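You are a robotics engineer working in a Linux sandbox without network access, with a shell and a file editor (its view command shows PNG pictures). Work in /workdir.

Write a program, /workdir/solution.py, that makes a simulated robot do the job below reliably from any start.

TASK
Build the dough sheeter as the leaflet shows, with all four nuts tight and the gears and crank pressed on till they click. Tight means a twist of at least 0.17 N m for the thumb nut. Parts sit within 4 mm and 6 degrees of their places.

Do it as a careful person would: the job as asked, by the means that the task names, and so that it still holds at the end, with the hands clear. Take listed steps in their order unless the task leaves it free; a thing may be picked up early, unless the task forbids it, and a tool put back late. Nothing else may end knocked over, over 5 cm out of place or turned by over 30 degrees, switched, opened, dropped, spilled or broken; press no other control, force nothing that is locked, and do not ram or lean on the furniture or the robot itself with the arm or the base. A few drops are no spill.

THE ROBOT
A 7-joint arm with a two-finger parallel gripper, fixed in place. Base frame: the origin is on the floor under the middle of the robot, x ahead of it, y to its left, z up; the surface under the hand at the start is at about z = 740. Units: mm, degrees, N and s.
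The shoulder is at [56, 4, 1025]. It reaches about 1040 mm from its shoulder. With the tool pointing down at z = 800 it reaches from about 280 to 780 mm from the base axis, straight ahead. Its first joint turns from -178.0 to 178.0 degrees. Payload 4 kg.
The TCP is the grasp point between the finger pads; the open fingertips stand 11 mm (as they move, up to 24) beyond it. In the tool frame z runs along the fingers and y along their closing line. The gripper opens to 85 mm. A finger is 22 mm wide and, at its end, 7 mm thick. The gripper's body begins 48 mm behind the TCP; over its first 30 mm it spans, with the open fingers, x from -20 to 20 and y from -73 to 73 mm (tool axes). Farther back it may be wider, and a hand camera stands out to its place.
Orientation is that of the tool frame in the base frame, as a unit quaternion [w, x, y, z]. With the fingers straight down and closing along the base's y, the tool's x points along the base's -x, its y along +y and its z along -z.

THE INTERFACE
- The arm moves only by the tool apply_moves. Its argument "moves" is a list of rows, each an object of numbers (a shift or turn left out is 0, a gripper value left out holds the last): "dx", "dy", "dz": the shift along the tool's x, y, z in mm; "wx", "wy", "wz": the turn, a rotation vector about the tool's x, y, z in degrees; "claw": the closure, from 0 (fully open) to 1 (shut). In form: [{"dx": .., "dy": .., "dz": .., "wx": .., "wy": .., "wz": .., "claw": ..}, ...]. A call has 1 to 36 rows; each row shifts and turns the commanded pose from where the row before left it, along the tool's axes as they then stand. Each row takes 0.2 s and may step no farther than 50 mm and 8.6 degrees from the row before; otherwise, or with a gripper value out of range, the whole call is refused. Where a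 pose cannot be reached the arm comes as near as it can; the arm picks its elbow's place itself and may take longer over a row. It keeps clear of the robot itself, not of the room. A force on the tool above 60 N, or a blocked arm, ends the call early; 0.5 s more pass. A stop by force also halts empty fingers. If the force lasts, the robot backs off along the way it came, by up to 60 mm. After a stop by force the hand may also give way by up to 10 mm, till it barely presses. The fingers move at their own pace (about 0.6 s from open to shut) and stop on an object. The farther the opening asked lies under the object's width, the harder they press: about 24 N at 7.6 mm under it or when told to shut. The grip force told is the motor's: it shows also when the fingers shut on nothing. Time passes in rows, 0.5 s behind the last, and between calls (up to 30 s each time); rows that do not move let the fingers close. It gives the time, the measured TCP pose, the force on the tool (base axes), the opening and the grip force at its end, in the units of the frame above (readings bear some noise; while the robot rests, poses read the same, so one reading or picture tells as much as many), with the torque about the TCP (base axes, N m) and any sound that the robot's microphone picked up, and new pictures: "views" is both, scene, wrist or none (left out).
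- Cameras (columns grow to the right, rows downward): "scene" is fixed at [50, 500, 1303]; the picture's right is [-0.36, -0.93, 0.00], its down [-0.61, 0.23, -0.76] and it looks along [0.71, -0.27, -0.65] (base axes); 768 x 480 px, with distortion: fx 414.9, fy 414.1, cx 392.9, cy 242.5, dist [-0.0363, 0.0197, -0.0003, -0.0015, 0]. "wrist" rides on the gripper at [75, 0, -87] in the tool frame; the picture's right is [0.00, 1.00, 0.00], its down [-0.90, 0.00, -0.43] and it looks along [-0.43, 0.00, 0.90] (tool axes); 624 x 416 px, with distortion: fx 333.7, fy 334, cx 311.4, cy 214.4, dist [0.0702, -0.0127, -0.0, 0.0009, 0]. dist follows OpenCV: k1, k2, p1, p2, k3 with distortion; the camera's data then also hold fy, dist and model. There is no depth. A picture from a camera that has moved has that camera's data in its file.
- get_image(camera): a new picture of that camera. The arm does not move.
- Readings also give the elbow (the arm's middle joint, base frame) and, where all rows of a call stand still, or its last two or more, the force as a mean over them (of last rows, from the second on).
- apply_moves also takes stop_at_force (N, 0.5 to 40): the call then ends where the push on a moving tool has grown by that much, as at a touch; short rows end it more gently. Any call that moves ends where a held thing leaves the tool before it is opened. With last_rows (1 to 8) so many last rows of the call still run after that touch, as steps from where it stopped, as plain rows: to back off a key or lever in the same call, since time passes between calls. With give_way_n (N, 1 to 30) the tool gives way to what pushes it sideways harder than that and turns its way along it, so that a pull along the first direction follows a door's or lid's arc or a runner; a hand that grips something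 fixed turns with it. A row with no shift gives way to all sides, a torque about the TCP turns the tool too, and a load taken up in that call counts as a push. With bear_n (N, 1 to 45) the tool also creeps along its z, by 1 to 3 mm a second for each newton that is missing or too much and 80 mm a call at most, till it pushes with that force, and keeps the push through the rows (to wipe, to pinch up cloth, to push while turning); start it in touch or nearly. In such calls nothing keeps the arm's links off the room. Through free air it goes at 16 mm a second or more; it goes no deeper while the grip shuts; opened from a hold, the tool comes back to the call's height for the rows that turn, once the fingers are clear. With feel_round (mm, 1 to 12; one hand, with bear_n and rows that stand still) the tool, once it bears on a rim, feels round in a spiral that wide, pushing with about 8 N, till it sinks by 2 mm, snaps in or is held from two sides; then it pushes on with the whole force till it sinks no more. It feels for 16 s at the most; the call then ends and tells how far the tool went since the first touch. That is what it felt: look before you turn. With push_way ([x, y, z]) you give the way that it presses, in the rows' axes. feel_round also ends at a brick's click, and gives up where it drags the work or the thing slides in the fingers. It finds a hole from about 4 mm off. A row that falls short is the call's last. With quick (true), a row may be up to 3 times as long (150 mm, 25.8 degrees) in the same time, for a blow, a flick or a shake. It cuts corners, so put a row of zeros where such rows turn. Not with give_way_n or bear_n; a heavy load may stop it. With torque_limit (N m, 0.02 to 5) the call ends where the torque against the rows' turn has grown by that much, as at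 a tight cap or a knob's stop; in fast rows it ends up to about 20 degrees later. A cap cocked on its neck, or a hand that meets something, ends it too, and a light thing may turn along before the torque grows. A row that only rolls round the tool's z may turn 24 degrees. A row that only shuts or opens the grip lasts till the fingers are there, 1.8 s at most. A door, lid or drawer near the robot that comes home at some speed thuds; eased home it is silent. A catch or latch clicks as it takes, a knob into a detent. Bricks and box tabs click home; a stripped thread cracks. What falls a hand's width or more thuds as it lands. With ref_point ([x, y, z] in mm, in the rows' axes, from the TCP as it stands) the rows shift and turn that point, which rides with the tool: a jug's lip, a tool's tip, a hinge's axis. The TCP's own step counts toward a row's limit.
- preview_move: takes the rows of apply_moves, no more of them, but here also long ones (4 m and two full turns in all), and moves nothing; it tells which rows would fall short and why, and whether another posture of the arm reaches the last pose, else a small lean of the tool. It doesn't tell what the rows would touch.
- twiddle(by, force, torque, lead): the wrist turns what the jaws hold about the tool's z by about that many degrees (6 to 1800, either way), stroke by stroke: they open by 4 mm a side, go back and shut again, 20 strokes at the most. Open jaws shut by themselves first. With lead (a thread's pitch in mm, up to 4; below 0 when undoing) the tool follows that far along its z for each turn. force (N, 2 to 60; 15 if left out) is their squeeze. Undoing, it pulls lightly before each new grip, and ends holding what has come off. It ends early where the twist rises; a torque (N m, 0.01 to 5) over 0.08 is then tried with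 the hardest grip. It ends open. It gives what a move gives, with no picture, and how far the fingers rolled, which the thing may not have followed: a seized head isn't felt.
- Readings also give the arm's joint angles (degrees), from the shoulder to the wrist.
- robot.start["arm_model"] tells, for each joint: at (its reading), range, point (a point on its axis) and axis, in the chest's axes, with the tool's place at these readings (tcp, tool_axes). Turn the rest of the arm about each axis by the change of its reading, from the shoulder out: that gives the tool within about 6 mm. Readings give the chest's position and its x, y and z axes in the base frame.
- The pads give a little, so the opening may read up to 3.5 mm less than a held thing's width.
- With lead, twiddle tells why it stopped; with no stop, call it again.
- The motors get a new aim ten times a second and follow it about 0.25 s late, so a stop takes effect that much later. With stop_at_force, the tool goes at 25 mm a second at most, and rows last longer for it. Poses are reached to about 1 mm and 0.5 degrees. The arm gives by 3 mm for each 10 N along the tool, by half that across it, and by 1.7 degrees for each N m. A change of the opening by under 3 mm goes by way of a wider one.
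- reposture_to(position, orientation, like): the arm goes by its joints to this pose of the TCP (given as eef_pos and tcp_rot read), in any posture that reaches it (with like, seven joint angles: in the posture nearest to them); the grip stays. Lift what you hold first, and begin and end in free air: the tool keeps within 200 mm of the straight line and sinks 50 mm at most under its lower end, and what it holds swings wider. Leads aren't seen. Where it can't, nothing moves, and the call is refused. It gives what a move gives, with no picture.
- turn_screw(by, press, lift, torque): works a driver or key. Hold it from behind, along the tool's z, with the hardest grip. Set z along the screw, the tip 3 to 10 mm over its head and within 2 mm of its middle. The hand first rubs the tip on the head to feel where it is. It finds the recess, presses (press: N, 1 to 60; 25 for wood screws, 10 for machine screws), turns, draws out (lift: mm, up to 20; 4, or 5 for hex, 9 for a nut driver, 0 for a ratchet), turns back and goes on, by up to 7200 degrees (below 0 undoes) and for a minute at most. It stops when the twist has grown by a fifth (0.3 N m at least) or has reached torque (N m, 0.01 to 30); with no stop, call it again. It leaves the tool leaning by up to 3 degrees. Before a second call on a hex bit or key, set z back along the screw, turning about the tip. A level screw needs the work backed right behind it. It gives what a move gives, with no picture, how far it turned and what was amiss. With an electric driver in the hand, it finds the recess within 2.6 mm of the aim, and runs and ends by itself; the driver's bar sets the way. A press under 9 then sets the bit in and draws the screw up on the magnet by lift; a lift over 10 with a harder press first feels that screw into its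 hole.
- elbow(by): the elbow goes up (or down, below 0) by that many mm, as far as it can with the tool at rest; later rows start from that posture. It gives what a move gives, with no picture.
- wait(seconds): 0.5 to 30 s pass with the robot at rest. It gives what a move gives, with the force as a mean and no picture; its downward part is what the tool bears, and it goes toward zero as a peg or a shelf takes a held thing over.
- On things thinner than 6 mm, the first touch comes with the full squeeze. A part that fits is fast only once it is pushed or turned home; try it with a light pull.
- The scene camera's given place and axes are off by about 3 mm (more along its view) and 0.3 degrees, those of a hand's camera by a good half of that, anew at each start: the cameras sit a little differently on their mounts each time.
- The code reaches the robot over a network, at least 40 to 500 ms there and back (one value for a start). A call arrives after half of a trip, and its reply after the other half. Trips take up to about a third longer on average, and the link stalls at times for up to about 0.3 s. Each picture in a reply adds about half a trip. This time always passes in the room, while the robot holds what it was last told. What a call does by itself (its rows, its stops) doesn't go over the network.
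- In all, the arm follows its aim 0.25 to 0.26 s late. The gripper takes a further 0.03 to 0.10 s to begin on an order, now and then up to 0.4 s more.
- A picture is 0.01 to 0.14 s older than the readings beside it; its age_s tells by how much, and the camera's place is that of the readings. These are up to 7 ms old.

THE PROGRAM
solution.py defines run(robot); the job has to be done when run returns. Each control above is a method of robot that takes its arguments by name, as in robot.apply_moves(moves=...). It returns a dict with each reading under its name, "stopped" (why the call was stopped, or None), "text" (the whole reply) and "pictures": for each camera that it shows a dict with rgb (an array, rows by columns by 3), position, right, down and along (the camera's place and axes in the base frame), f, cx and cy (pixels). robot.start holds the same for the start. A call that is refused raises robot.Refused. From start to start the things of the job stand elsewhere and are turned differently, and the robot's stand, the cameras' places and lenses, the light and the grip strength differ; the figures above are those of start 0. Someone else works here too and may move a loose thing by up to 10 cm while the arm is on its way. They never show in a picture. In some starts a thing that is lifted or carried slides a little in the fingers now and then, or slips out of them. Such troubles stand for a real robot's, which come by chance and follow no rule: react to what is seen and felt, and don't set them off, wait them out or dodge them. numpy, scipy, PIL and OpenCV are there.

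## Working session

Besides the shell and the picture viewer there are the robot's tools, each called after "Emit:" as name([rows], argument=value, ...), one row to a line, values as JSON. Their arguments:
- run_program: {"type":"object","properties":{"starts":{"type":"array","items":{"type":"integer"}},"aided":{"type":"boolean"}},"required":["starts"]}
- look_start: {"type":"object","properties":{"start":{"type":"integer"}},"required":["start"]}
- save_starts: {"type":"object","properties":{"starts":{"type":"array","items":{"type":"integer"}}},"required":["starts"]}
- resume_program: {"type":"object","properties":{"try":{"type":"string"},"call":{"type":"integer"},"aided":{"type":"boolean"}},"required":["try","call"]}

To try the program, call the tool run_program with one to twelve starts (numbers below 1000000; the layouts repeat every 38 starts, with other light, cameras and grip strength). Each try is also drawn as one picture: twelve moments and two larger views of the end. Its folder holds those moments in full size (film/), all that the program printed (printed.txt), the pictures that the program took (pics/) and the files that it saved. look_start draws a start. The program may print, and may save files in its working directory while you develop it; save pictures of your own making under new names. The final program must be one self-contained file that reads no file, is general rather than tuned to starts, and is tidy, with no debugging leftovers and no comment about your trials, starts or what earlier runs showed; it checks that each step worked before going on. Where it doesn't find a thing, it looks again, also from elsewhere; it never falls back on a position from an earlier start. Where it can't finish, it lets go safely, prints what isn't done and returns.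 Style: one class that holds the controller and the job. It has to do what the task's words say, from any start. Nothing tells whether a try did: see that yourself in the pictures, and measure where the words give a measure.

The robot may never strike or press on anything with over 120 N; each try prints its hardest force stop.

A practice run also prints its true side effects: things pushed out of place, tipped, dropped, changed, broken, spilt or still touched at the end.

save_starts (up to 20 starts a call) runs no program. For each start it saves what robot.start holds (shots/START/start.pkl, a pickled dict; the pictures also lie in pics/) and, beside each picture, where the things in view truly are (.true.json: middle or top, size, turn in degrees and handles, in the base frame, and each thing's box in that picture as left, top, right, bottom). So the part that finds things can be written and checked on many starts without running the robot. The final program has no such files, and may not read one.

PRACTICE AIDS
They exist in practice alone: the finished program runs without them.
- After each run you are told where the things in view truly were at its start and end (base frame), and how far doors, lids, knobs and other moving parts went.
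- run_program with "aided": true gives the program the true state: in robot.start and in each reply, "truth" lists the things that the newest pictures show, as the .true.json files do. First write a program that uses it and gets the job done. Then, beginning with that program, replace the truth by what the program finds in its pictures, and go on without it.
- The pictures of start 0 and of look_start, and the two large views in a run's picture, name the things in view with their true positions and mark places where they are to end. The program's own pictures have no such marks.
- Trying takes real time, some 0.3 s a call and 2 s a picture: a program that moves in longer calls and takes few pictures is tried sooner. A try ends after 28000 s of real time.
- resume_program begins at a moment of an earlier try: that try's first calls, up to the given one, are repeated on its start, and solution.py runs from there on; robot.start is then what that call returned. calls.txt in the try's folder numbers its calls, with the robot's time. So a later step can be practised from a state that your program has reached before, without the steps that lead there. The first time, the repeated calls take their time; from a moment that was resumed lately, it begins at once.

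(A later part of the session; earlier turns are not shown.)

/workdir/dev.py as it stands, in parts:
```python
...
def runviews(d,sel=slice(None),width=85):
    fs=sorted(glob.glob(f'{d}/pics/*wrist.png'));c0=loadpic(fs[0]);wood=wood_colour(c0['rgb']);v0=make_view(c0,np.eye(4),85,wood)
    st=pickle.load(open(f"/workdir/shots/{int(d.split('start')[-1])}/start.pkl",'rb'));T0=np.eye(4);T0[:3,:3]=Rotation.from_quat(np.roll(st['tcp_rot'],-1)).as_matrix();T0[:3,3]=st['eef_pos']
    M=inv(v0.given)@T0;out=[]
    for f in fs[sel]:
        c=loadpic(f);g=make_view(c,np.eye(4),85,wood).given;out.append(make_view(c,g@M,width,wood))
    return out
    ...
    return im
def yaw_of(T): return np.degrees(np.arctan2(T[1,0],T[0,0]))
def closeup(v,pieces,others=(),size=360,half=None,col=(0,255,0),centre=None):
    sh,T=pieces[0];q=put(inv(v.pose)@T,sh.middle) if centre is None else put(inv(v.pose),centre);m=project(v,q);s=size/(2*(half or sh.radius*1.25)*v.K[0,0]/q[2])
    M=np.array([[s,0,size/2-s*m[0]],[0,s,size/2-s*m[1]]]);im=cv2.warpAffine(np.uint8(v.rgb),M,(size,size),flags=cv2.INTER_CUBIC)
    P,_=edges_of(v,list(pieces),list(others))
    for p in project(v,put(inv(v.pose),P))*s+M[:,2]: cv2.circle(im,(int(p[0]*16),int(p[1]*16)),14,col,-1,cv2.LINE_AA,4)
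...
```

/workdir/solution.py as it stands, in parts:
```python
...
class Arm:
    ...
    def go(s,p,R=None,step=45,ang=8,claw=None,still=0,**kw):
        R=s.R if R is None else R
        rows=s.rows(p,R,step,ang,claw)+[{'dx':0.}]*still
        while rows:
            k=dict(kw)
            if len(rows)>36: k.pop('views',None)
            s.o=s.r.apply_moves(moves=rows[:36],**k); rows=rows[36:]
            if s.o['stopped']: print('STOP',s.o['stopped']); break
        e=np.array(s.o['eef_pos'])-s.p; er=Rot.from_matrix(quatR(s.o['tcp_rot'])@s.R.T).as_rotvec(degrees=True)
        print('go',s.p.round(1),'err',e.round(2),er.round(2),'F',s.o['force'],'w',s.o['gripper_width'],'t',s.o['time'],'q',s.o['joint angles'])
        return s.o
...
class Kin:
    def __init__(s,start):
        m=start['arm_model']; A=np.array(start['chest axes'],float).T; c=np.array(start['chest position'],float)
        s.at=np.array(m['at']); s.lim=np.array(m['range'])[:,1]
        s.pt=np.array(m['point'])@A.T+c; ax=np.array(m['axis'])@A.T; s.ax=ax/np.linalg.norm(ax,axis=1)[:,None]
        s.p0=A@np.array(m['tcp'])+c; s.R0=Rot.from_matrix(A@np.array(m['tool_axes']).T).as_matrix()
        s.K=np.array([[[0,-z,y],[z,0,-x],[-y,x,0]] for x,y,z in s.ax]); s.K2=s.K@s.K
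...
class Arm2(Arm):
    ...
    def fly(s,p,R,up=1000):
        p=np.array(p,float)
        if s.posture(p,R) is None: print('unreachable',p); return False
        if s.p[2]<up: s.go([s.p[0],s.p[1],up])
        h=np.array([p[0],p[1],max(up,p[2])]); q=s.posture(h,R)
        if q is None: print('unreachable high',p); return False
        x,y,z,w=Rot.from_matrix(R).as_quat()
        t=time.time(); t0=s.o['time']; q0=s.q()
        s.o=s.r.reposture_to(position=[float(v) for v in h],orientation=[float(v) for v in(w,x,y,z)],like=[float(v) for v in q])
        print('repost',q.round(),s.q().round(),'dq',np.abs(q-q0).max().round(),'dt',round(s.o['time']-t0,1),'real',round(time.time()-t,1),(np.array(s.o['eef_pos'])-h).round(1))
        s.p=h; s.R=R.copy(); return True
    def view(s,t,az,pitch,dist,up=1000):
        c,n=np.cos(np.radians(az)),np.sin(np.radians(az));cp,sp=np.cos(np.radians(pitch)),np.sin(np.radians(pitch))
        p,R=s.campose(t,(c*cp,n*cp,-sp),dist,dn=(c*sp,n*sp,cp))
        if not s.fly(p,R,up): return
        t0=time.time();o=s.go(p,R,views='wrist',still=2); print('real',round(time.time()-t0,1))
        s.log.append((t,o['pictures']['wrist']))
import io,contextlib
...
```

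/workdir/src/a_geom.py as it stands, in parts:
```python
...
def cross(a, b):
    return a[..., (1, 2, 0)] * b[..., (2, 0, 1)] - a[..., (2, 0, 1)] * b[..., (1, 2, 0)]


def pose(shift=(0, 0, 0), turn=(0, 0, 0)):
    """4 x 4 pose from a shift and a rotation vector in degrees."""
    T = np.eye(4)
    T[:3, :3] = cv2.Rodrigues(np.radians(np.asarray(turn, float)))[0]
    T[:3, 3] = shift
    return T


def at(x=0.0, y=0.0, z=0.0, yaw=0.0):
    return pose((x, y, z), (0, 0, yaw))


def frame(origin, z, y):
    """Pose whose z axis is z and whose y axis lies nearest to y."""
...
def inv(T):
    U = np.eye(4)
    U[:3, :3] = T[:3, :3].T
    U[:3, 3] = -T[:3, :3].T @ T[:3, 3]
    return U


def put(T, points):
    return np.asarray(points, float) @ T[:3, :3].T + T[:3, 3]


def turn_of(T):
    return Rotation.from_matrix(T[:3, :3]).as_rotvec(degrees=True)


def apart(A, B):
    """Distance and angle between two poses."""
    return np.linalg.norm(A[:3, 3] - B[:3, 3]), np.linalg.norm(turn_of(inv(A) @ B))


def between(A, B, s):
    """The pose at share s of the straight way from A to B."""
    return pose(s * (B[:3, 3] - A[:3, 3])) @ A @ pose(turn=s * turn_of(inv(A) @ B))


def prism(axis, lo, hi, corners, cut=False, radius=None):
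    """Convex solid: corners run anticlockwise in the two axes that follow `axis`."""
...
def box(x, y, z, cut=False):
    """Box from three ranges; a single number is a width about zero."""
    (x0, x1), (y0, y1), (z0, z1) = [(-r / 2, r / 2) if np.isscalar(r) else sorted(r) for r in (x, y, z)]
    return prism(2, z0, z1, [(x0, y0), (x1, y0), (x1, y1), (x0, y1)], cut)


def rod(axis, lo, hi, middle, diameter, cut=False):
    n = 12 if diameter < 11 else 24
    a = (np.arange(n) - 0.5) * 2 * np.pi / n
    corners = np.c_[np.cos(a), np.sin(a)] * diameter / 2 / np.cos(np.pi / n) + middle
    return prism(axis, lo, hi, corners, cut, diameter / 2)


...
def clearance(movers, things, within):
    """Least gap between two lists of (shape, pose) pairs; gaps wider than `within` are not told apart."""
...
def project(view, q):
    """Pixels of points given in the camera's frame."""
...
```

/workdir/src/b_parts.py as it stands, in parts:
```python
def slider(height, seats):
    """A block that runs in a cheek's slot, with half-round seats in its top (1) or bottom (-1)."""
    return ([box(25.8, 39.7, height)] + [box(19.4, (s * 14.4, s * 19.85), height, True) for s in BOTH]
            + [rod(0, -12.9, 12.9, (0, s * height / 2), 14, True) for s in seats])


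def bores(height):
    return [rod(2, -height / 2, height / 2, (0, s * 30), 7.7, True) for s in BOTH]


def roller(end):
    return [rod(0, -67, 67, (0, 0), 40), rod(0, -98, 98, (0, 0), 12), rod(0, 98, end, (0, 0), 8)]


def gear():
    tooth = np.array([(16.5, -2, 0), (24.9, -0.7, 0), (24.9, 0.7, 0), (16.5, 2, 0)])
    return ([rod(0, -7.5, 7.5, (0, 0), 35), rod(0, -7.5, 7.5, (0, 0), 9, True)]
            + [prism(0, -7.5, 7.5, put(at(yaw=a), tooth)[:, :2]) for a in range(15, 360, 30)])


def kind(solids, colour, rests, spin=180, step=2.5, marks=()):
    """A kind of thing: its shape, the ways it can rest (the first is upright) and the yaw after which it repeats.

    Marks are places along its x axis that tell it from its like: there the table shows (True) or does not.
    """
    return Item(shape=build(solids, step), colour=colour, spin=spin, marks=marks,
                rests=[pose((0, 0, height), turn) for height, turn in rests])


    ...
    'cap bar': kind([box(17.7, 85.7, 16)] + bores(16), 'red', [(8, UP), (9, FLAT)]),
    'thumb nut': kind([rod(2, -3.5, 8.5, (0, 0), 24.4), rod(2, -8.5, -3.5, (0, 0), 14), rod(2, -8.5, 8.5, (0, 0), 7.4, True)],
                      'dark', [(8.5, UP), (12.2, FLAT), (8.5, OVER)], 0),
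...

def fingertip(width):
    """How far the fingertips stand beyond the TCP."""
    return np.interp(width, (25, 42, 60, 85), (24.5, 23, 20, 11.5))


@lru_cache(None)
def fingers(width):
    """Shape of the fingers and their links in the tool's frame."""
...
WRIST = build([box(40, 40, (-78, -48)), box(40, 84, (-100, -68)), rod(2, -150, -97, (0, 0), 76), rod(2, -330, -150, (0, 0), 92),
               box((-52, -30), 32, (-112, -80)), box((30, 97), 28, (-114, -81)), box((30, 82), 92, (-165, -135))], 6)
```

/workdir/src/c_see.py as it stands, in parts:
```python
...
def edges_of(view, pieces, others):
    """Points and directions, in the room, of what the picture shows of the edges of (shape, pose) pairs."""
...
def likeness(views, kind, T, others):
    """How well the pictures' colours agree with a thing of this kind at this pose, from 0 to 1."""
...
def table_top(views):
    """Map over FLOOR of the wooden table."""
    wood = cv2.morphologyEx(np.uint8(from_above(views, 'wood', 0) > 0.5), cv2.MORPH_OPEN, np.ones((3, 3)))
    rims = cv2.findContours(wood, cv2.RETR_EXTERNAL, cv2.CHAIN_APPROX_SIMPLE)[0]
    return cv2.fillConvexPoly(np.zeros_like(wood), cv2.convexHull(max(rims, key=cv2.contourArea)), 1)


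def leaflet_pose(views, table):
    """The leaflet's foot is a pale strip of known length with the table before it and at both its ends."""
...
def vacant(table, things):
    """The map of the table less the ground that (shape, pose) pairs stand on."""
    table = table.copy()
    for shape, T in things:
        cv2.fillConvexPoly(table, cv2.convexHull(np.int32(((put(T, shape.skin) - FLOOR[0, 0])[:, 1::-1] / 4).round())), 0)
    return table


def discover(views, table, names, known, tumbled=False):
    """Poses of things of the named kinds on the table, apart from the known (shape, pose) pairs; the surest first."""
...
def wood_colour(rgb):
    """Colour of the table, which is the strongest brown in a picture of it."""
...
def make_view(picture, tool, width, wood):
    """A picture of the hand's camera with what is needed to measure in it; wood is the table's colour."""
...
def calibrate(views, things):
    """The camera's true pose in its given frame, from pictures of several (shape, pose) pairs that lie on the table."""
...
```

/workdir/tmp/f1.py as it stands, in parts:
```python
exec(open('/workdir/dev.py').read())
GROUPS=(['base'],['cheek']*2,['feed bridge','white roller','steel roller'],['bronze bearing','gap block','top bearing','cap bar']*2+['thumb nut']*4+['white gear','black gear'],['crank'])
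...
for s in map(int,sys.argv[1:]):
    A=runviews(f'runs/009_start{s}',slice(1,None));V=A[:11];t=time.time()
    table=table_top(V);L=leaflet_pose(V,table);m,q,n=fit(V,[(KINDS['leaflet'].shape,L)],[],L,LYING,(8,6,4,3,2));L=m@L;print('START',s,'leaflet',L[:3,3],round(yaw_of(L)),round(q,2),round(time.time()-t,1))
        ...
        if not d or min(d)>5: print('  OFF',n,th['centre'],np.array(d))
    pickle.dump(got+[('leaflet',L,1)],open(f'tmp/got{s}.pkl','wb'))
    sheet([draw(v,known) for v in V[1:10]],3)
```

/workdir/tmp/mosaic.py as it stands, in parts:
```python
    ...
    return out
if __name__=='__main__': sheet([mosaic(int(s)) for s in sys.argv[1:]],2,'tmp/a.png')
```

```bash
cd /workdir && python3 - <<'E'
s=open('src/b_parts.py').read()
i=s.index("def kind(");j=s.index("def fingertip")
s=s[:i]+'''def grip(point, closing, width, bites, cost=0, pitches=range(0, 360, 10)):
    """Poses of the tool, in a thing's frame, that close across it at a point which the fingertips pass by a bite."""
    start = frame(point, Z if abs(closing[2]) < 0.9 else X, closing) if abs(closing[2]) % 1 < 1e-6 else frame(point, X, closing) @ pose(turn=90 * Y)
    return [Item(pose=start @ pose(turn=(180 + pitch) * Y) @ at(z=bite - fingertip(width), yaw=flip), width=width, cost=cost + 0.7 * rank)
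            for pitch in pitches for flip in (0, 180) for rank, bite in enumerate(bites)]


def turns(axis, step, flip=None):
    """The turns about an axis, with or without a half turn about another, that leave a thing looking the same."""
    return [pose(turn=a * axis) @ pose(turn=f) for a in range(0, 360, step) for f in ([UP] if flip is None else [UP, 180 * flip])]


def kind(solids, colour, rests, grips=(), same=(np.eye(4),), spin=180, step=2.5, marks=()):
    """A kind of thing: its shape, the ways it can rest (the first is upright) and the yaw after which it repeats.

    Marks are places along its x axis that tell it from its like: there the table shows (True) or does not.
    """
    return Item(shape=build(solids, step), colour=colour, grips=grips, same=same, spin=spin, marks=marks,
                rests=[pose((0, 0, height), turn) for height, turn in rests])


def slider_kind(height, seats, colour):
    grips = grip((0, 0, height / 2 - 5), X, 25.8, (9, 6, 3)) + grip((0, 0, 0), X, 25.8, (7, 3), 3) + grip((0, 0, 0), Y, 39.7, (7, 3), 3)
    rests = [(height / 2, UP), (12.9, FLAT), (19.85, ON_END)] + [(height / 2, OVER)] * (len(seats) == 1)
    return kind(slider(height, seats), colour, rests, grips, turns(Z, 180, X if len(seats) == 2 else None), step=2)


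def roller_kind(end):
    return kind(roller(end), 'pale', [(26, UP), (20, UP)], grip((0, 0, 0), Y, 40, (10, 6)), turns(X, 10), 360, 4, [(107, False), (123, end < 123)])


def gear_kind(colour):
    grips = [g for x in (0, 3, 6) for g in grip((x, 0, 0), Y, 48.6, (12, 9, 5), x / 4)]
    return kind(gear(), colour, [(24.3, UP), (7.5, FLAT)], grips, turns(X, 30, Z))


UP, ON_END, FLAT, OVER = (0, 0, 0), (90, 0, 0), (0, 90, 0), (180, 0, 0)
KINDS = {
    'base': kind([box(210, (-112, 54.6), (0, 16))] + [box((s * 57, s * 63), (-98.7, -33.1), (5, 16), True) for s in BOTH]
                 + [rod(2, 16, 162, (s * 82, t * 30), 5.8) for s in BOTH for t in BOTH], 'grey', [(0, UP)], spin=360, step=4),
    'leaflet': kind([prism(0, -210, 210, [(0, 0), (152, 0), (152, 257), (148.5, 257)])], 'pale', [(0, UP)], spin=360, step=8),
    'rack': kind([box(130, 120, (0, 12))], None, [(0, UP)], step=6),
    'cheek': kind([box(17.7, 85.7, 120), box(17.7, 30.4, (-38, 60), True)] + bores(120), 'red',
                  [(60, UP), (9, FLAT), (43, ON_END), (60, OVER)],
                  [g for s in BOTH for g in grip((0, s * 29, 50), Y, 27.7, (14, 7)) + grip((0, s * 29, 5), Y, 27.7, (9, 5), 4)],
                  turns(Z, 180), step=3),
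    'bronze bearing': slider_kind(20, [1], 'gold'),
    'gap block': slider_kind(43, BOTH, 'blue'),
    'top bearing': slider_kind(34, [-1], 'pale'),
    'white roller': roller_kind(114),
    'steel roller': roller_kind(130),
    'cap bar': kind([box(17.7, 85.7, 16)] + bores(16), 'red', [(8, UP), (9, FLAT)], grip((0, 0, 0), X, 17.7, (5.5, 2, -1)), turns(Z, 180, X)),
    'thumb nut': kind([rod(2, -3.5, 8.5, (0, 0), 24.4), rod(2, -8.5, -3.5, (0, 0), 14), rod(2, -8.5, 8.5, (0, 0), 7.4, True)], 'dark',
                      [(8.5, UP), (12.2, FLAT), (8.5, OVER)], grip((0, 0, 2), Y, 24.4, (7, 3, 0)), turns(Z, 15), 0),
    'white gear': gear_kind('pale'),
    'black gear': gear_kind('dark'),
    'crank': kind([rod(0, -7.5, 7.5, (0, 0), 20), rod(0, 7.5, 14.7, (0, 0), 17), box((8.5, 14.7), (0, 61.5), 13),
                   rod(0, 16, 56, (58, 0), 21), rod(0, -7.5, 7.5, (0, 0), 9, True)], 'pale', [(10.3, UP), (10.3, OVER)],
                  [g for roll in range(0, 180, 15) for g in grip((29, 58, 0), put(pose(turn=roll * X), Y), 21, (7, 3), 0,
                                                                 (-30, -15, 0, 15, 30, 150, 165, 180, 195, 210))], spin=360, step=2),
    'feed bridge': kind([box((s * 58.1, s * 61.9), 63.6, 90) for s in BOTH] + [box(116.2, 63.2, (25, 28.8))], 'pale',
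                        [(45, UP), (31.8, ON_END), (45, OVER), (61.9, FLAT)],
                        [g for s in BOTH for y in (0, -8, 8) for g in grip((s * 60, y, 39), X, 3.8, (7.5, 3), abs(y) / 8)]
                        + grip((0, 0, 27), Y, 63.2, (10,), 2), turns(Z, 180), step=4),
}
KINDS['crank'].shape.bulk = KINDS['crank'].shape.bulk[KINDS['crank'].shape.bulk[:, 0] < 15]


def step(name, seat, travel, host='base', way=-Z, spins=(np.eye(4),), lean=30, short=0):
    """A part's seat in the sheeter's frame, and how far and which way it goes there from where it first meets its host.

    The tool may lean by so many degrees there, and may have to let go so many mm short of the seat.
    """
    return Item(name=name, seat=at(*seat), travel=travel, host=host, way=way, spins=spins, lean=lean, short=short, part=None)


def leaflet_steps():
    sides = (-82, 82)
    return [*(step('cheek', (x, 0, 76), 146) for x in sides),
            *(step('bronze bearing', (x, 0, 48), 98, 'cheek', short=28) for x in sides),
            step('white roller', (0, 0, 57.5), 22, 'bronze bearing'),
            *(step('gap block', (x, 0, 79.5), 78, 'cheek') for x in sides),
            step('steel roller', (0, 0, 100.5), 22, 'gap block'),
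            *(step('top bearing', (x, 0, 118), 35, 'cheek') for x in sides),
            *(step('cap bar', (x, 0, 144), 26) for x in sides),
            *(step('thumb nut', (x, y, 160.5), 10, spins=turns(Z, 30), lean=1) for x in sides for y in (-30, 30)),
            step('white gear', (106, 0, 57.5), 15.5, 'white roller', -X, lean=50),
            step('black gear', (106, 0, 100.5), 31.5, 'steel roller', -X, [pose(turn=15 * s * X) for s in BOTH], 50),
            step('crank', (121.5, 0, 100.5), 16, 'steel roller', -X, turns(X, 15)),
            step('feed bridge', (0, -65.9, 50), 11)]


'''+s[j:]
# fingertip is needed by the tables
i=s.index("def fingertip");j=s.index("@lru_cache")
ft=s[i:j];s=s[:i]+s[j:];s=s.replace("def grip(",ft+"def grip(",1)
s=s.replace("    start = frame(point, Z if abs(closing[2]) < 0.9 else X, closing) if abs(closing[2]) % 1 < 1e-6 else frame(point, X, closing) @ pose(turn=90 * Y)\n","    start = frame(point, cross(X if abs(closing[0]) < 0.9 else Y, closing), closing)\n").replace("pose(turn=(180 + pitch) * Y)","pose(turn=pitch * Y)")
open('src/b_parts.py','w').write(s)
E
cat > src/d_arm.py <<'E'


DOWN = pose(turn=180 * X)
UPPER_ARM, FOREARM, HAND = 420.7, 314.3, 309.5


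class Sheeter:
    """Controller of the arm, and the job that it does."""

    def __init__(self, robot):
        self.robot, self.reply = robot, robot.start
        self.aim = self.tool()
        axes = np.array(robot.start['arm_model']['point'])
        self.shoulder = np.array(robot.start['chest position']) + (*axes[0, :2], axes[1, 2])
        picture = robot.start['pictures']['wrist']
        self.wood = wood_colour(picture['rgb'])
        self.camera = inv(self.aim) @ make_view(picture, self.aim, 85, self.wood).given
        self.correction = np.eye(4)
        self.table = self.base = self.held = self.grasp = None
        self.things, self.steps = [], leaflet_steps()

    # Readings

    def tool(self):
        T = pose(self.reply['eef_pos'])
        T[:3, :3] = Rotation.from_quat(np.roll(self.reply['tcp_rot'], -1)).as_matrix()
        return T

    def width(self):
        return self.reply['gripper_width']

    def view(self):
        """A new picture of the hand's camera."""
        picture = self.robot.get_image(camera='wrist')['pictures']['wrist']
        view = make_view(picture, self.tool(), self.width(), self.wood)
        view.pose = view.given @ self.correction
        return view

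    # The arm's reach

    def polar(self, T):
        """A pose as the wrist's azimuth, radius and height, the tool's lean, and its twist from camera outermost."""
        x, y, z = T[:3, 3] - HAND * T[:3, 2] - self.shoulder
        azimuth = np.degrees(np.arctan2(y, x))
        local = at(yaw=-azimuth) @ T @ DOWN
        axis = cross(Z, local[:3, 2])
        lean = axis * np.degrees(np.arccos(min(local[2, 2], 1))) / max(np.linalg.norm(axis), 1e-9)
        return np.array([azimuth, np.hypot(x, y), z, *lean[:2], yaw_of(pose(turn=-lean) @ local)])

    def unpolar(self, values):
        azimuth, radius, z, lean_x, lean_y, twist = values
        return at(*self.shoulder, azimuth) @ pose((radius, 0, z), (lean_x, lean_y, 0)) @ at(yaw=twist) @ DOWN @ at(z=HAND)

    def posture(self, T):
        """Joint angles for a pose with the elbow on top."""
        azimuth, radius, z = self.polar(T)[:3]
        span = np.hypot(radius, z)
        bend = np.arccos(np.clip((span ** 2 - UPPER_ARM ** 2 - FOREARM ** 2) / (2 * UPPER_ARM * FOREARM), -1, 1))
        rise = np.arctan2(radius, z) - np.arctan2(FOREARM * np.sin(bend), UPPER_ARM + FOREARM * np.cos(bend))
        R = inv(at(yaw=azimuth) @ pose(turn=np.degrees(rise + bend) * Y)) @ T @ at(yaw=180)
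        return np.degrees([np.radians(azimuth), rise, 0, bend, -np.arctan2(R[1, 2], R[0, 2]), np.arccos(R[2, 2].clip(-1, 1)),
                           -np.arctan2(R[2, 1], -R[2, 0])])

    def strain(self, T):
        """How hard a pose is for the arm; infinite where it is out of reach."""
        q = self.posture(T)
        near = np.linalg.norm(T[:2, 3] - self.shoulder[:2]) < 195
        if near or not 19 < q[3] < 141 or not 7 < q[5] < 113 or abs(q[4]) > 110:
            return np.inf
        return max(0, 35 - q[3]) / 10 + max(0, q[3] - 132) / 4 + max(0, 22 - q[5]) / 4 + abs(q[6]) / 200 + max(0, abs(q[6]) - 150) / 4

    def reachable(self, T):
        """The pose, drawn in or pushed out as far as the arm needs."""
        values = self.polar(T)
        values[1] = np.clip(values[1], max(200, np.sqrt(max(275 ** 2 - values[2] ** 2, 0))), np.sqrt(max(720 ** 2 - values[2] ** 2, 1)))
        return self.unpolar(values)

    # Room to move

    def pieces(self, *without):
        return [(KINDS[t.name].shape, t.pose) for t in self.things
                if t.pose is not None and t is not self.held and all(t is not w for w in without)]

    def load(self):
        return [(KINDS[self.held.name].shape, self.grasp.grip)] if self.held else []

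    def clear(self, poses, width, margin, things, load=(), floor=1.5):
        """Whether the hand, with a load given in the tool's frame, stays off the table and the things at all these poses."""
        hand = [(fingers(round(width)), np.eye(4)), (WRIST, np.eye(4)), *load]
        for T in poses:
            movers = [(shape, T @ U) for shape, U in hand]
            if min((shape.skin @ U[2, :3]).min() + U[2, 3] for shape, U in movers) < TABLE + floor or clearance(movers, things, margin) < margin:
                return False
        return True

    # Moving

    def send(self, poses, width=None, **options):
        """Moves through poses a row apart; tells why it was stopped, if it was."""
        rows = []
        for T in poses:
            shift = inv(self.aim) @ T
            rows.append(dict(zip(('dx', 'dy', 'dz', 'wx', 'wy', 'wz'), map(float, (*shift[:3, 3], *turn_of(shift))))))
            self.aim = T
        if width is not None:
            rows[0]['claw'] = float(np.interp(width, (0, 17.2, 25.5, 34.2, 42, 60, 85), (1, 0.8, 0.7, 0.6, 0.5, 0.3, 0)))
        for start in range(0, len(rows), 36):
            self.reply = self.robot.apply_moves(moves=rows[start:start + 36], **options)
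            if self.reply['stopped']:
                break
        distance, angle = apart(self.aim, self.tool())
        LOG.move(self, len(rows), width, options) #DEV
        if self.reply['stopped'] or distance > 2.5 or angle > 0.8:
            self.aim = self.tool()
        if self.held and self.width() < self.grasp.width - min(6, 0.6 * self.grasp.width):
            self.lose()
        return self.reply['stopped']

    @staticmethod
    def spaced(path, pace):
        """Poses a row apart along a path, which maps 0..1 to poses, with a soft start and end."""
        shares = np.linspace(0, 1, 17)
        poses = [path(s) for s in shares]
        length = np.r_[0, np.cumsum([max(d / pace, a / min(8, pace), 1e-6) for d, a in map(apart, poses, poses[1:])])]
        for count in range(1, 999):
            edge = np.minimum(np.arange(count), np.arange(count)[::-1])
            speed = np.minimum(1, (5 + 13 * edge) / pace)
            if speed.sum() >= length[-1]:
                return [path(s) for s in np.interp(np.cumsum(speed) / speed.sum() * length[-1], length, shares)]

    def glide(self, goal, pace=40, **options):
        start = self.aim
        return self.send(self.spaced(lambda s: between(start, goal, s), pace), **options)

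    def settle(self, goal, within=0.35):
        """Takes out what the arm's play and give leave of the way to a pose."""
        for _ in range(4):
            distance, angle = apart(goal, self.tool())
            if distance < within and angle < 0.25:
                return
            self.aim = self.tool()
            self.glide(goal, 10)

    def set_width(self, width):
        self.send([self.aim], width)

    def route(self, goal, width):
        """Paths that lead up, round the arm's axis and down to the goal, as low as the things on the table allow."""
        here, things, load = self.aim, self.pieces(), self.load()
        for rise, dip in product((0, 30, 60, 100, 140, 190, 250, 320), (0, 120)):
            height = max(here[2, 3], goal[2, 3]) + rise
            up, over = (self.reachable(at(z=height - T[2, 3]) @ T) for T in (here, goal))
            a, b = self.polar(up), self.polar(over)
            a[5] += 360 * round((self.reply['joint angles'][6] - a[5]) / 360)
            b[5] += 360 * round((self.posture(over)[6] - b[5]) / 360)
            if abs(b[5]) > 172 and a[5] * b[5] < 0:
                b[5] -= 360 * np.sign(b[5])
            paths = [lambda s: between(here, up, s),
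                     lambda s: self.reachable(self.unpolar(a + s * (b - a) - (0, dip * np.sin(np.pi * s), 0, 0, 0, 0))),
                     lambda s: between(over, goal, s)]
            legs = [self.spaced(path, 42) if apart(path(0), path(1)) > (0.01, 0) or path is paths[1] else [] for path in paths]
            if (self.clear(legs[1], width, 14, things, load, 110 if apart(up, over)[0] > 80 else 15)
                    and self.clear(legs[0][1:] + legs[2], width, 2, things, load)):
                return legs[0] + legs[1] + legs[2]
        return None

    def travel(self, goal, width=None):
        """Goes to a pose in free air and comes to rest there."""
        for attempt in range(3):
            poses = self.route(goal, max(self.width(), width or 0))
            if poses is None:
                raise RuntimeError('no free way')
            if self.send(poses + [goal], width) and attempt:
                break
            distance, angle = apart(goal, self.tool())
            if distance < 8 and angle < 2:
                return
            self.unwind()
        raise RuntimeError('the arm does not get there')

    def unwind(self):
        """Brings the elbow back on top, high over the table."""
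        self.glide(self.reachable(at(z=max(0, 1080 - self.aim[2, 3])) @ self.aim))
        values = self.polar(self.aim)
        values[1:] = 450, 380, 0, 0, np.clip(values[5], -90, 90)
        self.reposture(self.unpolar(values))

    def reposture(self, goal):
        turn = np.roll(Rotation.from_matrix(goal[:3, :3]).as_quat(), 1)
        self.reply = self.robot.reposture_to(position=goal[:3, 3].tolist(), orientation=turn.tolist(), like=self.posture(goal).tolist())
        self.aim = self.tool()
        LOG('reposture', self.reply['joint angles']) #DEV
E
cat > src/e_look.py <<'E'

    # Finding things

    def viewpoint(self, point, distance, twist, lean=0):
        """Pose of the tool from which the camera sees a point in the middle of its picture."""
        offset = point[:2] - self.shoulder[:2]
        T = at(yaw=np.degrees(np.arctan2(offset[1], offset[0]))) @ pose(turn=-lean * Y) @ at(yaw=twist) @ DOWN
        return self.reachable(pose(point - put(T @ self.camera, distance * Z)) @ T)

    def views_of(self, point, distance, twists):
        """Pictures of a point from those of several sides that the hand can get to."""
        views, radius = [], np.linalg.norm(point[:2] - self.shoulder[:2])
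        for twist in sorted(twists, reverse=self.polar(self.aim)[5] > 0):
            for extra in (0, 60, 120):
                T = self.viewpoint(point, distance + extra, twist, np.clip((radius - 540) / 9, 0, 40))
                if self.strain(T) < np.inf and self.clear([T], 85, 15, self.pieces(), floor=60):
                    self.travel(T, 85)
                    views.append(self.view())
                    break
        return views

    def sweep(self, radius, height, lean, azimuths):
        """Pictures from an arc round the arm, high over everything."""
        views = []
        for azimuth in azimuths:
            eye = at(*self.shoulder[:2], height, azimuth) @ pose((radius, 0, 0), -lean * Y) @ DOWN
            T = self.reachable(eye @ inv(self.camera))
            if self.table is None and not views:
                self.reposture(T)
            self.travel(T, 85)
            views.append(self.view())
        return views

    def missing(self):
        """Names of the parts that are neither on the table, as far as known, nor in the hand or the sheeter."""
        names = [s.name for s in self.steps]
        for thing in self.things:
            if thing.name in names:
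                names.remove(thing.name)
        return names

    def add(self, views, names, table, tumbled=False):
        found = discover(views, table, names, self.pieces(), tumbled)
        self.things += [Item(name=name, pose=T, seated=False) for name, T, _ in found]
        LOG('found', *(f'{n}:{T[:3, 3].round()}:{m:.2f}' for n, T, m in found)) #DEV
        return found

    def add_missing(self, views, table, tumbled=False):
        """Looks for the missing parts in the pictures; the large ones first, as they hide the small ones."""
        for low, high in ((70, 999), (0, 50), (50, 70)):
            names = [n for n in self.missing() if (low <= KINDS[n].shape.radius < high) and n != 'crank' or n == 'crank' and low == 50]
            self.add(views, names, table, tumbled)

    def survey(self):
        """Finds the table, the leaflet, the base and all parts, and the camera's true place on the hand."""
        views = self.sweep(550, 1170, 0, range(-64, 100, 14))
        self.table = table_top(views)
        leaflet = leaflet_pose(views, self.table)
        if leaflet is not None:
            leaflet = fit(views, [(KINDS['leaflet'].shape, leaflet)], [], leaflet, LYING, (8, 6, 4, 3))[0] @ leaflet
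            self.things.append(Item(name='leaflet', pose=leaflet, seated=False))
            x, y, _ = np.moveaxis(put(inv(leaflet), FLOOR), -1, 0)
            self.table[(abs(x) < 220) & (y > -4)] = 0
        if not self.add(views, ['base'], self.table):
            views += self.sweep(480, 1130, 15, range(85, -60, -14))
            if not self.add(views, ['base'], self.table):
                raise RuntimeError('the base is not in sight')
        self.base = self.things[-1]
        self.base.seated = True
        views += self.views_of(put(self.base.pose, (0, -15, 70)), 330, (-120, 0, 120))
        self.correction = calibrate(views, [(KINDS['base'].shape, self.base.pose)])
        self.find_base(views)
        self.add(views, [n for n in self.missing() if 'roller' in n], self.table)
        rollers = [t.pose[:3, 3] for t in self.things if 'roller' in t.name]
        if rollers:
            views += self.views_of(np.mean(rollers, axis=0), 300, (0,))
            self.things = [t for t in self.things if 'roller' not in t.name]
        self.add_missing(views, self.table)
        if self.missing():
            views += self.sweep(560, 1100, 22, range(85, -60, -18))
            self.add_missing(views, self.table)
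        rollers = [t.pose for t in self.things if 'roller' in t.name]
        if len(rollers) == 2:
            self.things.append(Item(name='rack', pose=at(*(rollers[0] + rollers[1])[:2, 3] / 2, TABLE, yaw_of(rollers[0])), seated=False))
        self.correction = calibrate(views, [(KINDS[t.name].shape, t.pose) for t in self.things if t.name not in ('leaflet', 'rack')])
        self.find_base(views)
        LOG('correction', self.correction[:3, 3], turn_of(self.correction), 'missing', self.missing()) #DEV

    def surroundings(self, *without):
        """All that can hide the given things, the part in the hand included."""
        return self.pieces(*without) + [(shape, self.tool() @ T) for shape, T in self.load()]

    def find_base(self, views):
        """Follows the base, and what is built on it, to where the pictures show it."""
        built = [t for t in self.things if t.seated]
        for reaches in ((5, 3, 2, 2, 2), (14, 10, 7, 5, 3, 2, 2)):
            motion, found, seen = fit(views, [(KINDS[t.name].shape, t.pose) for t in built], self.surroundings(*built),
                                      self.base.pose, LYING, reaches)
            LOG('base', (motion @ self.base.pose - self.base.pose)[:2, 3], f'{yaw_of(motion):.2f} found {found:.2f} of {seen:.0f}') #DEV
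            if found > 0.4:
                for thing in built:
                    thing.pose = motion @ thing.pose
                return True
        return False

    def find_again(self, part, views):
        """Whether the pictures show a loose part where it is believed to be; its pose is refined if so."""
        kind, others = KINDS[part.name], self.surroundings(part)
        motion, found, seen = fit(views, [(kind.shape, part.pose)], others, pose(part.pose[:3, 3]), LYING)
        merit = found * likeness(views, kind, motion @ part.pose, others)
        LOG('again', part.name, (motion @ part.pose - part.pose)[:2, 3], f'{yaw_of(motion):.2f} found {found:.2f} {merit:.2f} of {seen:.0f}') #DEV
        if merit > 0.4:
            part.pose = motion @ part.pose
        return merit > 0.4

    def forget(self, part):
        self.things = [t for t in self.things if t is not part]
        self.last_seen = part.pose[:3, 3]

    def lose(self):
        """Takes note that the part has left the hand."""
        self.held.pose = self.tool() @ self.grasp.grip
        self.forget(self.held)
        name, self.held = self.held.name, None
        raise RuntimeError(f'the {name} slipped out')

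    def search(self):
        """Looks for the missing parts round the place where one was last seen, then all over the table."""
        point = np.r_[self.last_seen[:2], TABLE]
        views = self.views_of(point, 340, (-70, 70))
        self.add_missing(views, self.table * (np.linalg.norm(FLOOR - point, axis=2) < 200), True)
        if self.missing():
            views += self.sweep(550, 1170, 0, range(-64, 100, 14))
            self.add_missing(views, self.table, True)
E
cat > src/f_job.py <<'E'

    # Choosing a grip

    def hover(self, T):
        return self.reachable(T @ at(z=-95))

    def can_take(self, part, T, grip, place=None):
        """The opening with which the hand can come down to a grip on a part, at its place or another; None if it cannot."""
        own, others = [(KINDS[part.name].shape, part.pose if place is None else place)], self.pieces(part)
        if not self.clear([T], grip.width, 2, others) or not self.clear([self.hover(T)], 85, 8, others + own):
            return None
        for room in (16, 9):
            if self.clear([T, T @ at(z=-20), T @ at(z=-45)], grip.width + room, 3, others) and self.clear([T], grip.width + room, 1, own):
                return min(grip.width + room, 85)
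        return None

    def can_mount(self, step, seat, grip):
        """How far short of the seat the hand has to let go with this grip; None if it cannot mount the part so."""
        built, way = [(KINDS[t.name].shape, t.pose) for t in self.things if t.seated or t.name in ('leaflet', 'rack')], self.way(step)
        for short in range(0, step.short + 1, 2):
            poses = [pose(-way * back) @ seat @ grip.pose for back in (short, short + 12, step.travel + 15)]
            if self.clear(poses[:2], grip.width + 7, 1.5, built) and self.clear(poses[2:], grip.width, 3, built, [(KINDS[step.name].shape, inv(grip.pose))]):
                return short
        return None

    def way(self, step):
        return self.base.pose[:3, :3] @ step.way

    def effort(self, T, lean):
        """Cost of holding the tool in a pose; infinite if it leans farther than allowed."""
        angle = np.degrees(np.arccos(np.clip(-T[2, 2], -1, 1)))
        return np.inf if angle > lean + 0.5 else angle / 10 + self.strain(T)

    def takings(self, part):
        """For each grip on a part, the ways to take it as (cost, the part's pose under its symmetry)."""
        kind = KINDS[part.name]
        alike = np.array([part.pose @ S for S in kind.same])
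        for grip in kind.grips:
            steep = alike[(alike @ grip.pose)[:, 2, 2] < -0.6]
            ways = sorted(((self.effort(T @ grip.pose, 50), T) for T in steep), key=lambda w: w[0])
            if ways and ways[0][0] < np.inf:
                yield grip, [w for w in ways if w[0] < np.inf]

    def plan(self, part, step):
        """The easiest grip with which a part can be both taken and mounted."""
        seats, options = np.array([self.base.pose @ step.seat @ S for S in step.spins]), []
        for grip, ways in self.takings(part):
            for i in np.flatnonzero((seats @ grip.pose)[:, 2, 2] < -0.6):
                T = seats[i] @ grip.pose
                cost = 1.5 * self.effort(T, step.lean) + self.strain(pose(-self.way(step) * (step.travel + 20)) @ T)
                options += [(grip.cost + cost + c, grip, U, i) for c, U in ways if cost < np.inf]
        shorts, openings = {}, {}
        for cost, grip, U, i in sorted(options, key=lambda o: o[0]):
            if (id(grip), i) not in shorts:
                shorts[id(grip), i] = self.can_mount(step, seats[i], grip)
            if shorts[id(grip), i] is not None:
                if (id(grip), id(U)) not in openings:
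                    openings[id(grip), id(U)] = self.can_take(part, U @ grip.pose, grip)
                if openings[id(grip), id(U)]:
                    return Item(pose=grip.pose, width=grip.width, opening=openings[id(grip), id(U)], same=inv(part.pose) @ U,
                                spin=step.spins[i], short=shorts[id(grip), i], cost=cost)
        return None

    def free_spots(self, part):
        """Open places on the table within easy reach, the best first."""
        free = vacant(self.table, self.pieces(part))
        room = 4 * cv2.distanceTransform(free, cv2.DIST_L2, 5) - KINDS[part.name].shape.radius
        radius = np.linalg.norm(FLOOR[..., :2] - self.shoulder[:2], axis=2)
        merit = np.minimum(room, 70) - np.maximum(abs(radius - 480), 100) / 2 - np.linalg.norm(FLOOR - part.pose[:3, 3], axis=2) / 25
        merit[room < 12] = -np.inf
        for _ in range(3):
            if merit.max() > -np.inf:
                spot = FLOOR.reshape(-1, 3)[merit.argmax()]
                merit[np.linalg.norm(FLOOR - spot, axis=2) < 80] = -np.inf
                yield spot

    def plan_shift(self, part):
        """A grip and a place to set a part down so that it stands upright within easy reach, or comes nearer to that."""
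        kind, spots = KINDS[part.name], list(self.free_spots(part))
        for rest in kind.rests:
            options = [(grip.cost + cost - 6 * (rest @ grip.pose)[2, 2], grip, U) for grip, ways in self.takings(part)
                       if (rest @ grip.pose)[2, 2] < -0.6 for cost, U in ways]
            for _, grip, U in sorted(options, key=lambda o: o[0]):
                opening = self.can_take(part, U @ grip.pose, grip)
                place = opening and self.plan_place(part, grip, rest, spots)
                if place is not None:
                    return Item(pose=grip.pose, width=grip.width, opening=opening, same=inv(part.pose) @ U, place=place)
        return None

    def plan_place(self, part, grip, rest, spots):
        for spot in spots:
            places = [at(*spot, yaw) @ rest for yaw in range(0, 360, 20)]
            for place in sorted(places, key=lambda T: self.strain(T @ grip.pose))[:6]:
                if self.strain(place @ grip.pose) < np.inf and self.can_take(part, place @ grip.pose, grip, place):
                    return place
        return None

    # Taking and setting down

    def take(self, part, choose):
        """Looks at a part from close above, grips it as `choose` plans, and lifts it."""
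        for _ in range(3):
            grasp = choose()
            if grasp is None:
                raise RuntimeError(f'no grip on the {part.name}')
            before = part.pose
            self.travel(self.hover(part.pose @ grasp.same @ grasp.pose), 85)
            view = self.view()
            seen = self.find_again(part, [view])
            LOG.picture('take', view, [(KINDS[part.name].shape, part.pose)], self.pieces(part)) #DEV
            if not seen:
                self.forget(part)
                raise RuntimeError(f'the {part.name} is not where it was')
            if apart(before, part.pose)[0] < 3 and self.can_take(part, part.pose @ grasp.same @ grasp.pose, grasp):
                break
        part.pose = part.pose @ grasp.same
        goal, shape = part.pose @ grasp.pose, KINDS[part.name].shape
        LOG('grasp', part.name, self.polar(goal), 'opening', grasp.opening, grasp.pose[:3, 3]) #DEV
        above = np.clip(fingertip(grasp.width) - put(inv(grasp.pose), shape.skin)[:, 2].min() + 8, 20, 45)
        self.glide(goal @ at(z=-above), 25, width=grasp.opening)
        self.settle(goal @ at(z=-above), 1.2)
        if self.glide(goal, 5, stop_at_force=10):
            self.glide(self.hover(goal), 25)
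            raise RuntimeError(f'something is in the way at the {part.name}')
        self.set_width(0)
        if not -4.5 < self.width() - grasp.width < 2.5 or self.width() < 1:
            self.set_width(grasp.opening)
            self.glide(self.hover(goal), 25)
            raise RuntimeError(f'the fingers missed the {part.name}')
        grasp.grip = inv(self.tool()) @ part.pose
        grasp.grip[1, 3] = inv(grasp.pose)[1, 3]
        self.held, self.grasp = part, grasp
        self.glide(self.reachable(at(z=45) @ self.aim), 20)

    def let_go(self, room=12):
        part, self.held = self.held, None
        part.pose = self.tool() @ self.grasp.grip
        self.set_width(min(self.grasp.width + room, 85))

    def set_down(self, place):
        goal = place @ inv(self.grasp.grip)
        self.travel(self.reachable(at(z=40) @ goal))
        self.glide(at(z=8) @ goal, 20)
        self.glide(at(z=-3) @ goal, 1.5, stop_at_force=3)
        part = self.held
        self.let_go()
        part.pose = place
        self.glide(self.hover(self.aim), 20)

    # Mounting

    def find_in_hand(self, view):
        """Measures how the part sits between the fingers."""
        shape, tool = KINDS[self.held.name].shape, self.tool()
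        T = tool @ self.grasp.grip
        motion, found, seen = fit([view], [(shape, T)], self.pieces(), tool @ at(z=10), (3, 0.5, 1.5, 1, 3, 1), (8, 6, 4, 3, 2, 2))
        shift = inv(tool) @ motion @ tool
        LOG('in hand', put(shift, 10 * Z) - 10 * Z, turn_of(shift), f'found {found:.2f} of {seen:.0f}') #DEV
        LOG.picture('hand', view, [(shape, motion @ T)] + [(KINDS[t.name].shape, t.pose) for t in self.things if t.seated], []) #DEV
        self.grasp.grip = inv(tool) @ motion @ T

    def host_of(self, step):
        seat = put(self.base.pose, step.seat[:3, 3])
        return sorted((t for t in self.things if t.seated and t.name == step.host), key=lambda t: np.linalg.norm(t.pose[:3, 3] - seat))[0]

    def locate_seat(self, step, view):
        """The part's seat in the room, as the part that receives it really sits."""
        if not self.find_base([view]):
            raise RuntimeError('the base is not where it was')
        host = self.host_of(step)
        motion, found, seen = fit([view], [(KINDS[host.name].shape, host.pose)], self.surroundings(host), host.pose,
                                  (0.7, 0.7, 0.02, 0.1, 0.1, 0.5), (3, 2, 2))
        LOG('host', host.name, (inv(host.pose) @ motion @ host.pose)[:3, 3], turn_of(motion), f'found {found:.2f} of {seen:.0f}') #DEV
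        return motion @ self.base.pose @ step.seat @ self.grasp.spin

    def remaining(self, seat, way):
        """How far the part in the hand still is from its seat."""
        return ((seat - self.tool() @ self.grasp.grip)[:3, 3]) @ way

    def mount(self, step):
        part, way = self.held, self.way(step)
        seat = self.base.pose @ step.seat @ self.grasp.spin

        def tool_at(back):
            return pose(-way * back) @ seat @ inv(self.grasp.grip)

        self.travel(tool_at(step.travel + 16))
        view = self.view()
        self.find_in_hand(view)
        seat = self.locate_seat(step, view)
        self.glide(tool_at(step.travel + 3), 10)
        self.settle(tool_at(step.travel + 3))
        stopped = self.glide(tool_at(step.travel - 7), 1.5, stop_at_force=4)
        LOG('entered', stopped, self.remaining(seat, way) - step.travel, self.reply['text'][-0:0]) #DEV
        if stopped:
            self.send([self.aim] * 3, bear_n=8, feel_round=3, push_way=(self.aim[:3, :3].T @ way).tolist())
            LOG('felt', self.remaining(seat, way) - step.travel, self.reply['text']) #DEV
        rest = self.remaining(seat, way) - self.grasp.short
        if rest > 8:
            self.glide(pose(way * (rest - 5)) @ self.aim, 5, stop_at_force=10)
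        self.glide(pose(way * (self.remaining(seat, way) - self.grasp.short + (0 if self.grasp.short else 3))) @ self.aim, 1.5, stop_at_force=5)
        LOG('seated', self.remaining(seat, way), (inv(seat) @ self.tool() @ self.grasp.grip)[:3, 3]) #DEV
        if step.name == 'thumb nut':
            for _ in range(4):
                self.reply = self.robot.twiddle(by=1800, force=15, torque=0.25, lead=1)
                LOG('twiddle', self.remaining(seat, way), self.reply['text']) #DEV
                self.aim = self.tool()
                if self.remaining(seat, way) < 2: break
        self.let_go(7)
        part.pose, part.seated, step.part = seat, True, part
        self.glide(self.hover(self.aim), 20)
        self.set_width(85)
        view = self.view()
        self.find_base([view])
        motion, found, seen = fit([view], [(KINDS[part.name].shape, part.pose)], self.pieces(part), part.pose, (2, 2, 2, 2, 2, 2))
        shift = inv(part.pose) @ motion @ part.pose
        LOG('check', part.name, shift[:3, 3], turn_of(shift), f'found {found:.2f} of {seen:.0f}') #DEV
        LOG.picture('check', view, [(KINDS[part.name].shape, motion @ part.pose)], self.pieces(part)) #DEV

    def build(self, step):
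        for _ in range(8):
            try:
                loose = [t for t in self.things if t.name == step.name and not t.seated]
                if not loose:
                    self.search()
                    continue
                part = min(loose, key=lambda t: np.linalg.norm(t.pose[:3, 3] - put(self.base.pose, step.seat[:3, 3])))
                if self.plan(part, step):
                    self.take(part, lambda: self.plan(part, step))
                    self.mount(step)
                    return
                self.take(part, lambda: self.plan_shift(part))
                self.set_down(self.grasp.place)
            except RuntimeError as trouble:
                LOG('TROUBLE', trouble) #DEV
                if self.held: raise
        raise RuntimeError(f'the {step.name} could not be mounted')

    def run(self):
        if not LOG.resume(self): #DEV
            self.survey()
        for i, step in enumerate(self.steps):
            LOG.save(self, i) #DEV
            if not step.part:
                self.build(step)


def run(robot):
    Sheeter(robot).run()
E
cat > src/z_dev.py <<'E'


import pickle, time, traceback, base64, zlib
from PIL import Image
np.set_printoptions(suppress=True, precision=2, linewidth=200)
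class Log:
    def __init__(s): s.f=None;s.calls=0;s.n=0;s.t0=time.time();s.me=None;s.said=[];s.i=-1
    def __call__(s,*a):
        if s.f is None: s.f=open('log.txt','w')
        print(f"[{s.calls} {s.me.reply['time'] if s.me else 0:.0f}s {time.time()-s.t0:.0f}r]",*[x.replace('\n',' | ') if isinstance(x,str) else x for x in a],file=s.f,flush=True)
        if a[0]=='TROUBLE': s.said.append(f'{s.i}:{a[1]}')
    def move(s,me,n,width,o):
        r=me.reply;e=me.tool();known=('time','eef_pos','tcp_rot','force','mean force','moment','gripper_width','finger_force','joint angles','elbow','joints allow','chest')
        extra=' | '.join(l for l in r['text'].split('\n') if not l.startswith(known))
        s('   mv',n,'' if width is None else f'w{width:.0f}',o or '',e[:3,3],'e',(e-me.aim)[:3,3].round(1),f'{apart(e,me.aim)[1]:.1f}','F',r['force'],'M',r['moment'],'w',r['gripper_width'],'q',[round(r['joint angles'][i]) for i in(2,3,4,5,6)],extra)
    def picture(s,tag,v,pieces,others):
        im=cv2.resize(np.uint8(v.rgb),None,fx=1.5,fy=1.5,interpolation=cv2.INTER_CUBIC)
        P,_=edges_of(v,list(pieces),list(others))
        for p in (project(v,put(inv(v.pose),P))+.5)*1.5-.5: cv2.circle(im,(int(p[0]*16),int(p[1]*16)),12,(0,255,0),-1,cv2.LINE_AA,4)
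        Image.fromarray(im).save(f'v{s.calls:03d}_{s.i:02d}_{tag}.jpg',quality=88)
    def save(s,me,i):
        s.i=i
        if me.steps[i].part: return
        s('STEP',i,me.steps[i].name)
        pickle.dump((s.calls,{k:v for k,v in vars(me).items() if k not in('robot','reply','steps')},[t.part for t in me.steps]),open(f'state{i:02d}.pkl','wb'))
        if i>=STOP: raise SystemExit
    def resume(s,me):
        if not STATE: return False
        s.calls,d,parts=pickle.loads(zlib.decompress(base64.b64decode(STATE)));vars(me).update(d)
        for t,p in zip(me.steps,parts): t.part=p
        return True
LOG=Log()
class Counted:
    def __init__(s,r): s.r=r;s.start=r.start;s.Refused=r.Refused
    def __getattr__(s,k):
        f=getattr(s.r,k)
        def g(**kw):
            o=f(**kw);LOG.calls+=1
            return o
        return g
def run(robot):
    if STATE and 'wrist' not in (robot.start.get('pictures') or {}) or STATE and 'arm_model' not in robot.start:
        me=Sheeter.__new__(Sheeter);me.robot=Counted(robot);me.reply=robot.start;me.steps=leaflet_steps()
    else: me=Sheeter(Counted(robot))
    LOG.me=me
    try:
        if 'experiment' in globals(): LOG.resume(me);experiment(me)
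        else: me.run()
    except SystemExit: pass
    except Exception: LOG(traceback.format_exc());print(traceback.format_exc()[-500:])
    print('step',LOG.i,'real',round(time.time()-LOG.t0),'; '.join(LOG.said)[-600:])
E
cat > make.py <<'E'
"""make.py [final] [stop=N] [resume=runs/X:step] [exp=file]"""
import sys,glob,pickle,base64,zlib,re
a=dict(x.split('=') if '=' in x else (x,1) for x in sys.argv[1:])
fs=[f for f in sorted(glob.glob('/workdir/src/*.py')) if 'z_dev' not in f];s=''.join(open(f).read() for f in fs)
if 'final' in a:
    s=re.sub(r'( +)if not LOG.resume\(self\): #DEV\n +',r'\1',s)
    s=''.join(l for l in s.splitlines(True) if '#DEV' not in l)
else:
    st=''
    if 'resume' in a:
        d,i=a['resume'].split(':');raw=open(f'{d}/state{int(i):02d}.pkl','rb').read();st=base64.b64encode(zlib.compress(raw)).decode();print('call',pickle.loads(raw)[0])
    s+=f"\nSTOP={a.get('stop',99)}\nSTATE={st!r}\n"+open('/workdir/src/z_dev.py').read()
    if 'exp' in a: s+=open(a['exp']).read()
compile(s,'solution.py','exec');open(a.get('out','/workdir/solution.py'),'w').write(s)
E
python3 - <<'E'
s=open('/workdir/src/a_geom.py').read()
s=s.replace("def apart(",'''def yaw_of(T):
    return np.degrees(np.arctan2(T[1, 0], T[0, 0]))


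def apart(''');open('/workdir/src/a_geom.py','w').write(s)
E
cat > tmp/t.py <<'E'
import subprocess;subprocess.run('python3 make.py out=tmp/sol.py',shell=True)
exec(open('/workdir/dev.py').read());exec(compile(open('tmp/sol.py').read(),'tmp/sol.py','exec'))
def fake(s):
    st=pickle.load(open(f'shots/{s}/start.pkl','rb'));me=Sheeter(Item(start=st));got=pickle.load(open(f'tmp/got{s}.pkl','rb'))
    me.things=[Item(name=n,pose=T,seated=n=='base') for n,T,_ in got];me.base=[t for t in me.things if t.name=='base'][0];me.table=table_top(runviews(f'runs/009_start{s}',slice(1,12)));return me
if __name__=='__main__':
  for s in map(int,sys.argv[1:]):
    me=fake(s);print('START',s,me.base.pose[:2,3],yaw_of(me.base.pose))
    for st in me.steps:
        loose=[t for t in me.things if t.name==st.name and not t.seated]
        if not loose: continue
        p=min(loose,key=lambda t:np.linalg.norm(t.pose[:3,3]-put(me.base.pose,st.seat[:3,3])));t0=time.time();g=me.plan(p,st);note=''
        if g is None:
            g=me.plan_shift(p)
            if g is None: note='NO SHIFT'
            else: note=f'shift from {me.polar(p.pose@g.same@g.pose).round()} to {g.place[:2,3]}';p.pose=g.place;g=me.plan(p,st)
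        seat=me.base.pose@st.seat
        if g: seat=seat@g.spin;print(f'{st.name:15s}',f'c{g.cost:.1f} o{g.opening:.0f} s{g.short}',g.pose[:3,3].round(),me.polar(p.pose@g.same@g.pose)[[1,3,4,5]].round(),me.polar(seat@g.pose)[[1,3,4,5]].round(),f'{time.time()-t0:.1f}s',note)
        else: print(st.name,'NO PLAN',note,f'{time.time()-t0:.1f}s')
        p.pose=seat;p.seated=True
E
cp tmp/t.py tmp/plan.py; python3 tmp/plan.py 13
```

```text
START 13 [410.75 238.28] 39.3892479205324
cheek NO PLAN NO SHIFT 9.8s
cheek NO PLAN NO SHIFT 11.0s
bronze bearing  c1.3 o42 s22 [ 0.  0. 20.] [611.  -0.  -0.  46.] [343.   0.  -0. -84.] 0.5s 
bronze bearing  c1.4 o42 s22 [ 0.  0. 20.] [642.   0.  -0.  74.] [506.   0.  -0. -86.] 0.6s 
white roller NO PLAN shift from [  9. 643.  59.  -8.  -6. -53.] to [284. 700.] 1.6s
gap block       c1.1 o42 s0 [ 0.  0. 32.] [578.   0.  -0. -10.] [343.   0.  -0. -84.] 0.5s 
gap block       c1.2 o42 s0 [ 0.  0. 32.] [588.  -0.  -0.  20.] [506.   0.  -0. -86.] 1.5s shift from [ 59. 665.  59.   4. -20.  11.] to [440. 448.]
steel roller NO PLAN shift from [  6. 690.  59.   6.  -8. -51.] to [732. 152.] 1.6s
top bearing     c2.1 o42 s0 [ 0.  0. 30.] [339.   0.   0.  63.] [343.   0.  -0. -84.] 0.4s 
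top bearing     c2.1 o42 s0 [ 0.  0. 30.] [435.   0.   0. -69.] [506.   0.  -0. -86.] 0.6s 
cap bar         c1.2 o34 s0 [ 0.  0. 19.] [453.  -0.   0. -22.] [343.   0.  -0. -84.] 0.3s 
cap bar         c1.3 o34 s0 [ 0.  0. 19.] [629.  -0.  -0.  55.] [506.   0.  -0. -86.] 0.2s 
thumb nut       c0.4 o40 s0 [-0.  0. 20.] [353.   0.   0.   7.] [347.   0.  -0.  11.] 1.6s 
thumb nut       c0.0 o40 s0 [-0.  0. 20.] [428.  -0.  -0.  -6.] [341.   0.  -0.   1.] 1.3s 
thumb nut       c0.1 o40 s0 [-0.  0. 20.] [529.  -0.  -0.   7.] [509.   0.  -0.   8.] 1.4s 
thumb nut       c0.0 o40 s0 [-0.  0. 20.] [648.   0.  -0.  -2.] [505.   0.  -0.   1.] 1.4s 
white gear      c4.2 o65 s0 [ 3.  0. 17.] [465.   9.   3. -72.] [586.  -1.  10.   4.] 2.3s 
black gear      c6.9 o65 s0 [ 4.  0. 12.] [487. -20.  -2.  95.] [640. -13.  21.  -6.] 2.6s 
crank           c0.3 o37 s0 [29. 58. 18.] [535.  -0.  -0. -47.] [573.   0.  -0.  -2.] 0.6s 
feed bridge     c1.3 o20 s0 [-60.   0.  56.] [678.  -0.  -0.  67.] [377.   0.  -0. -74.] 0.6s 
```

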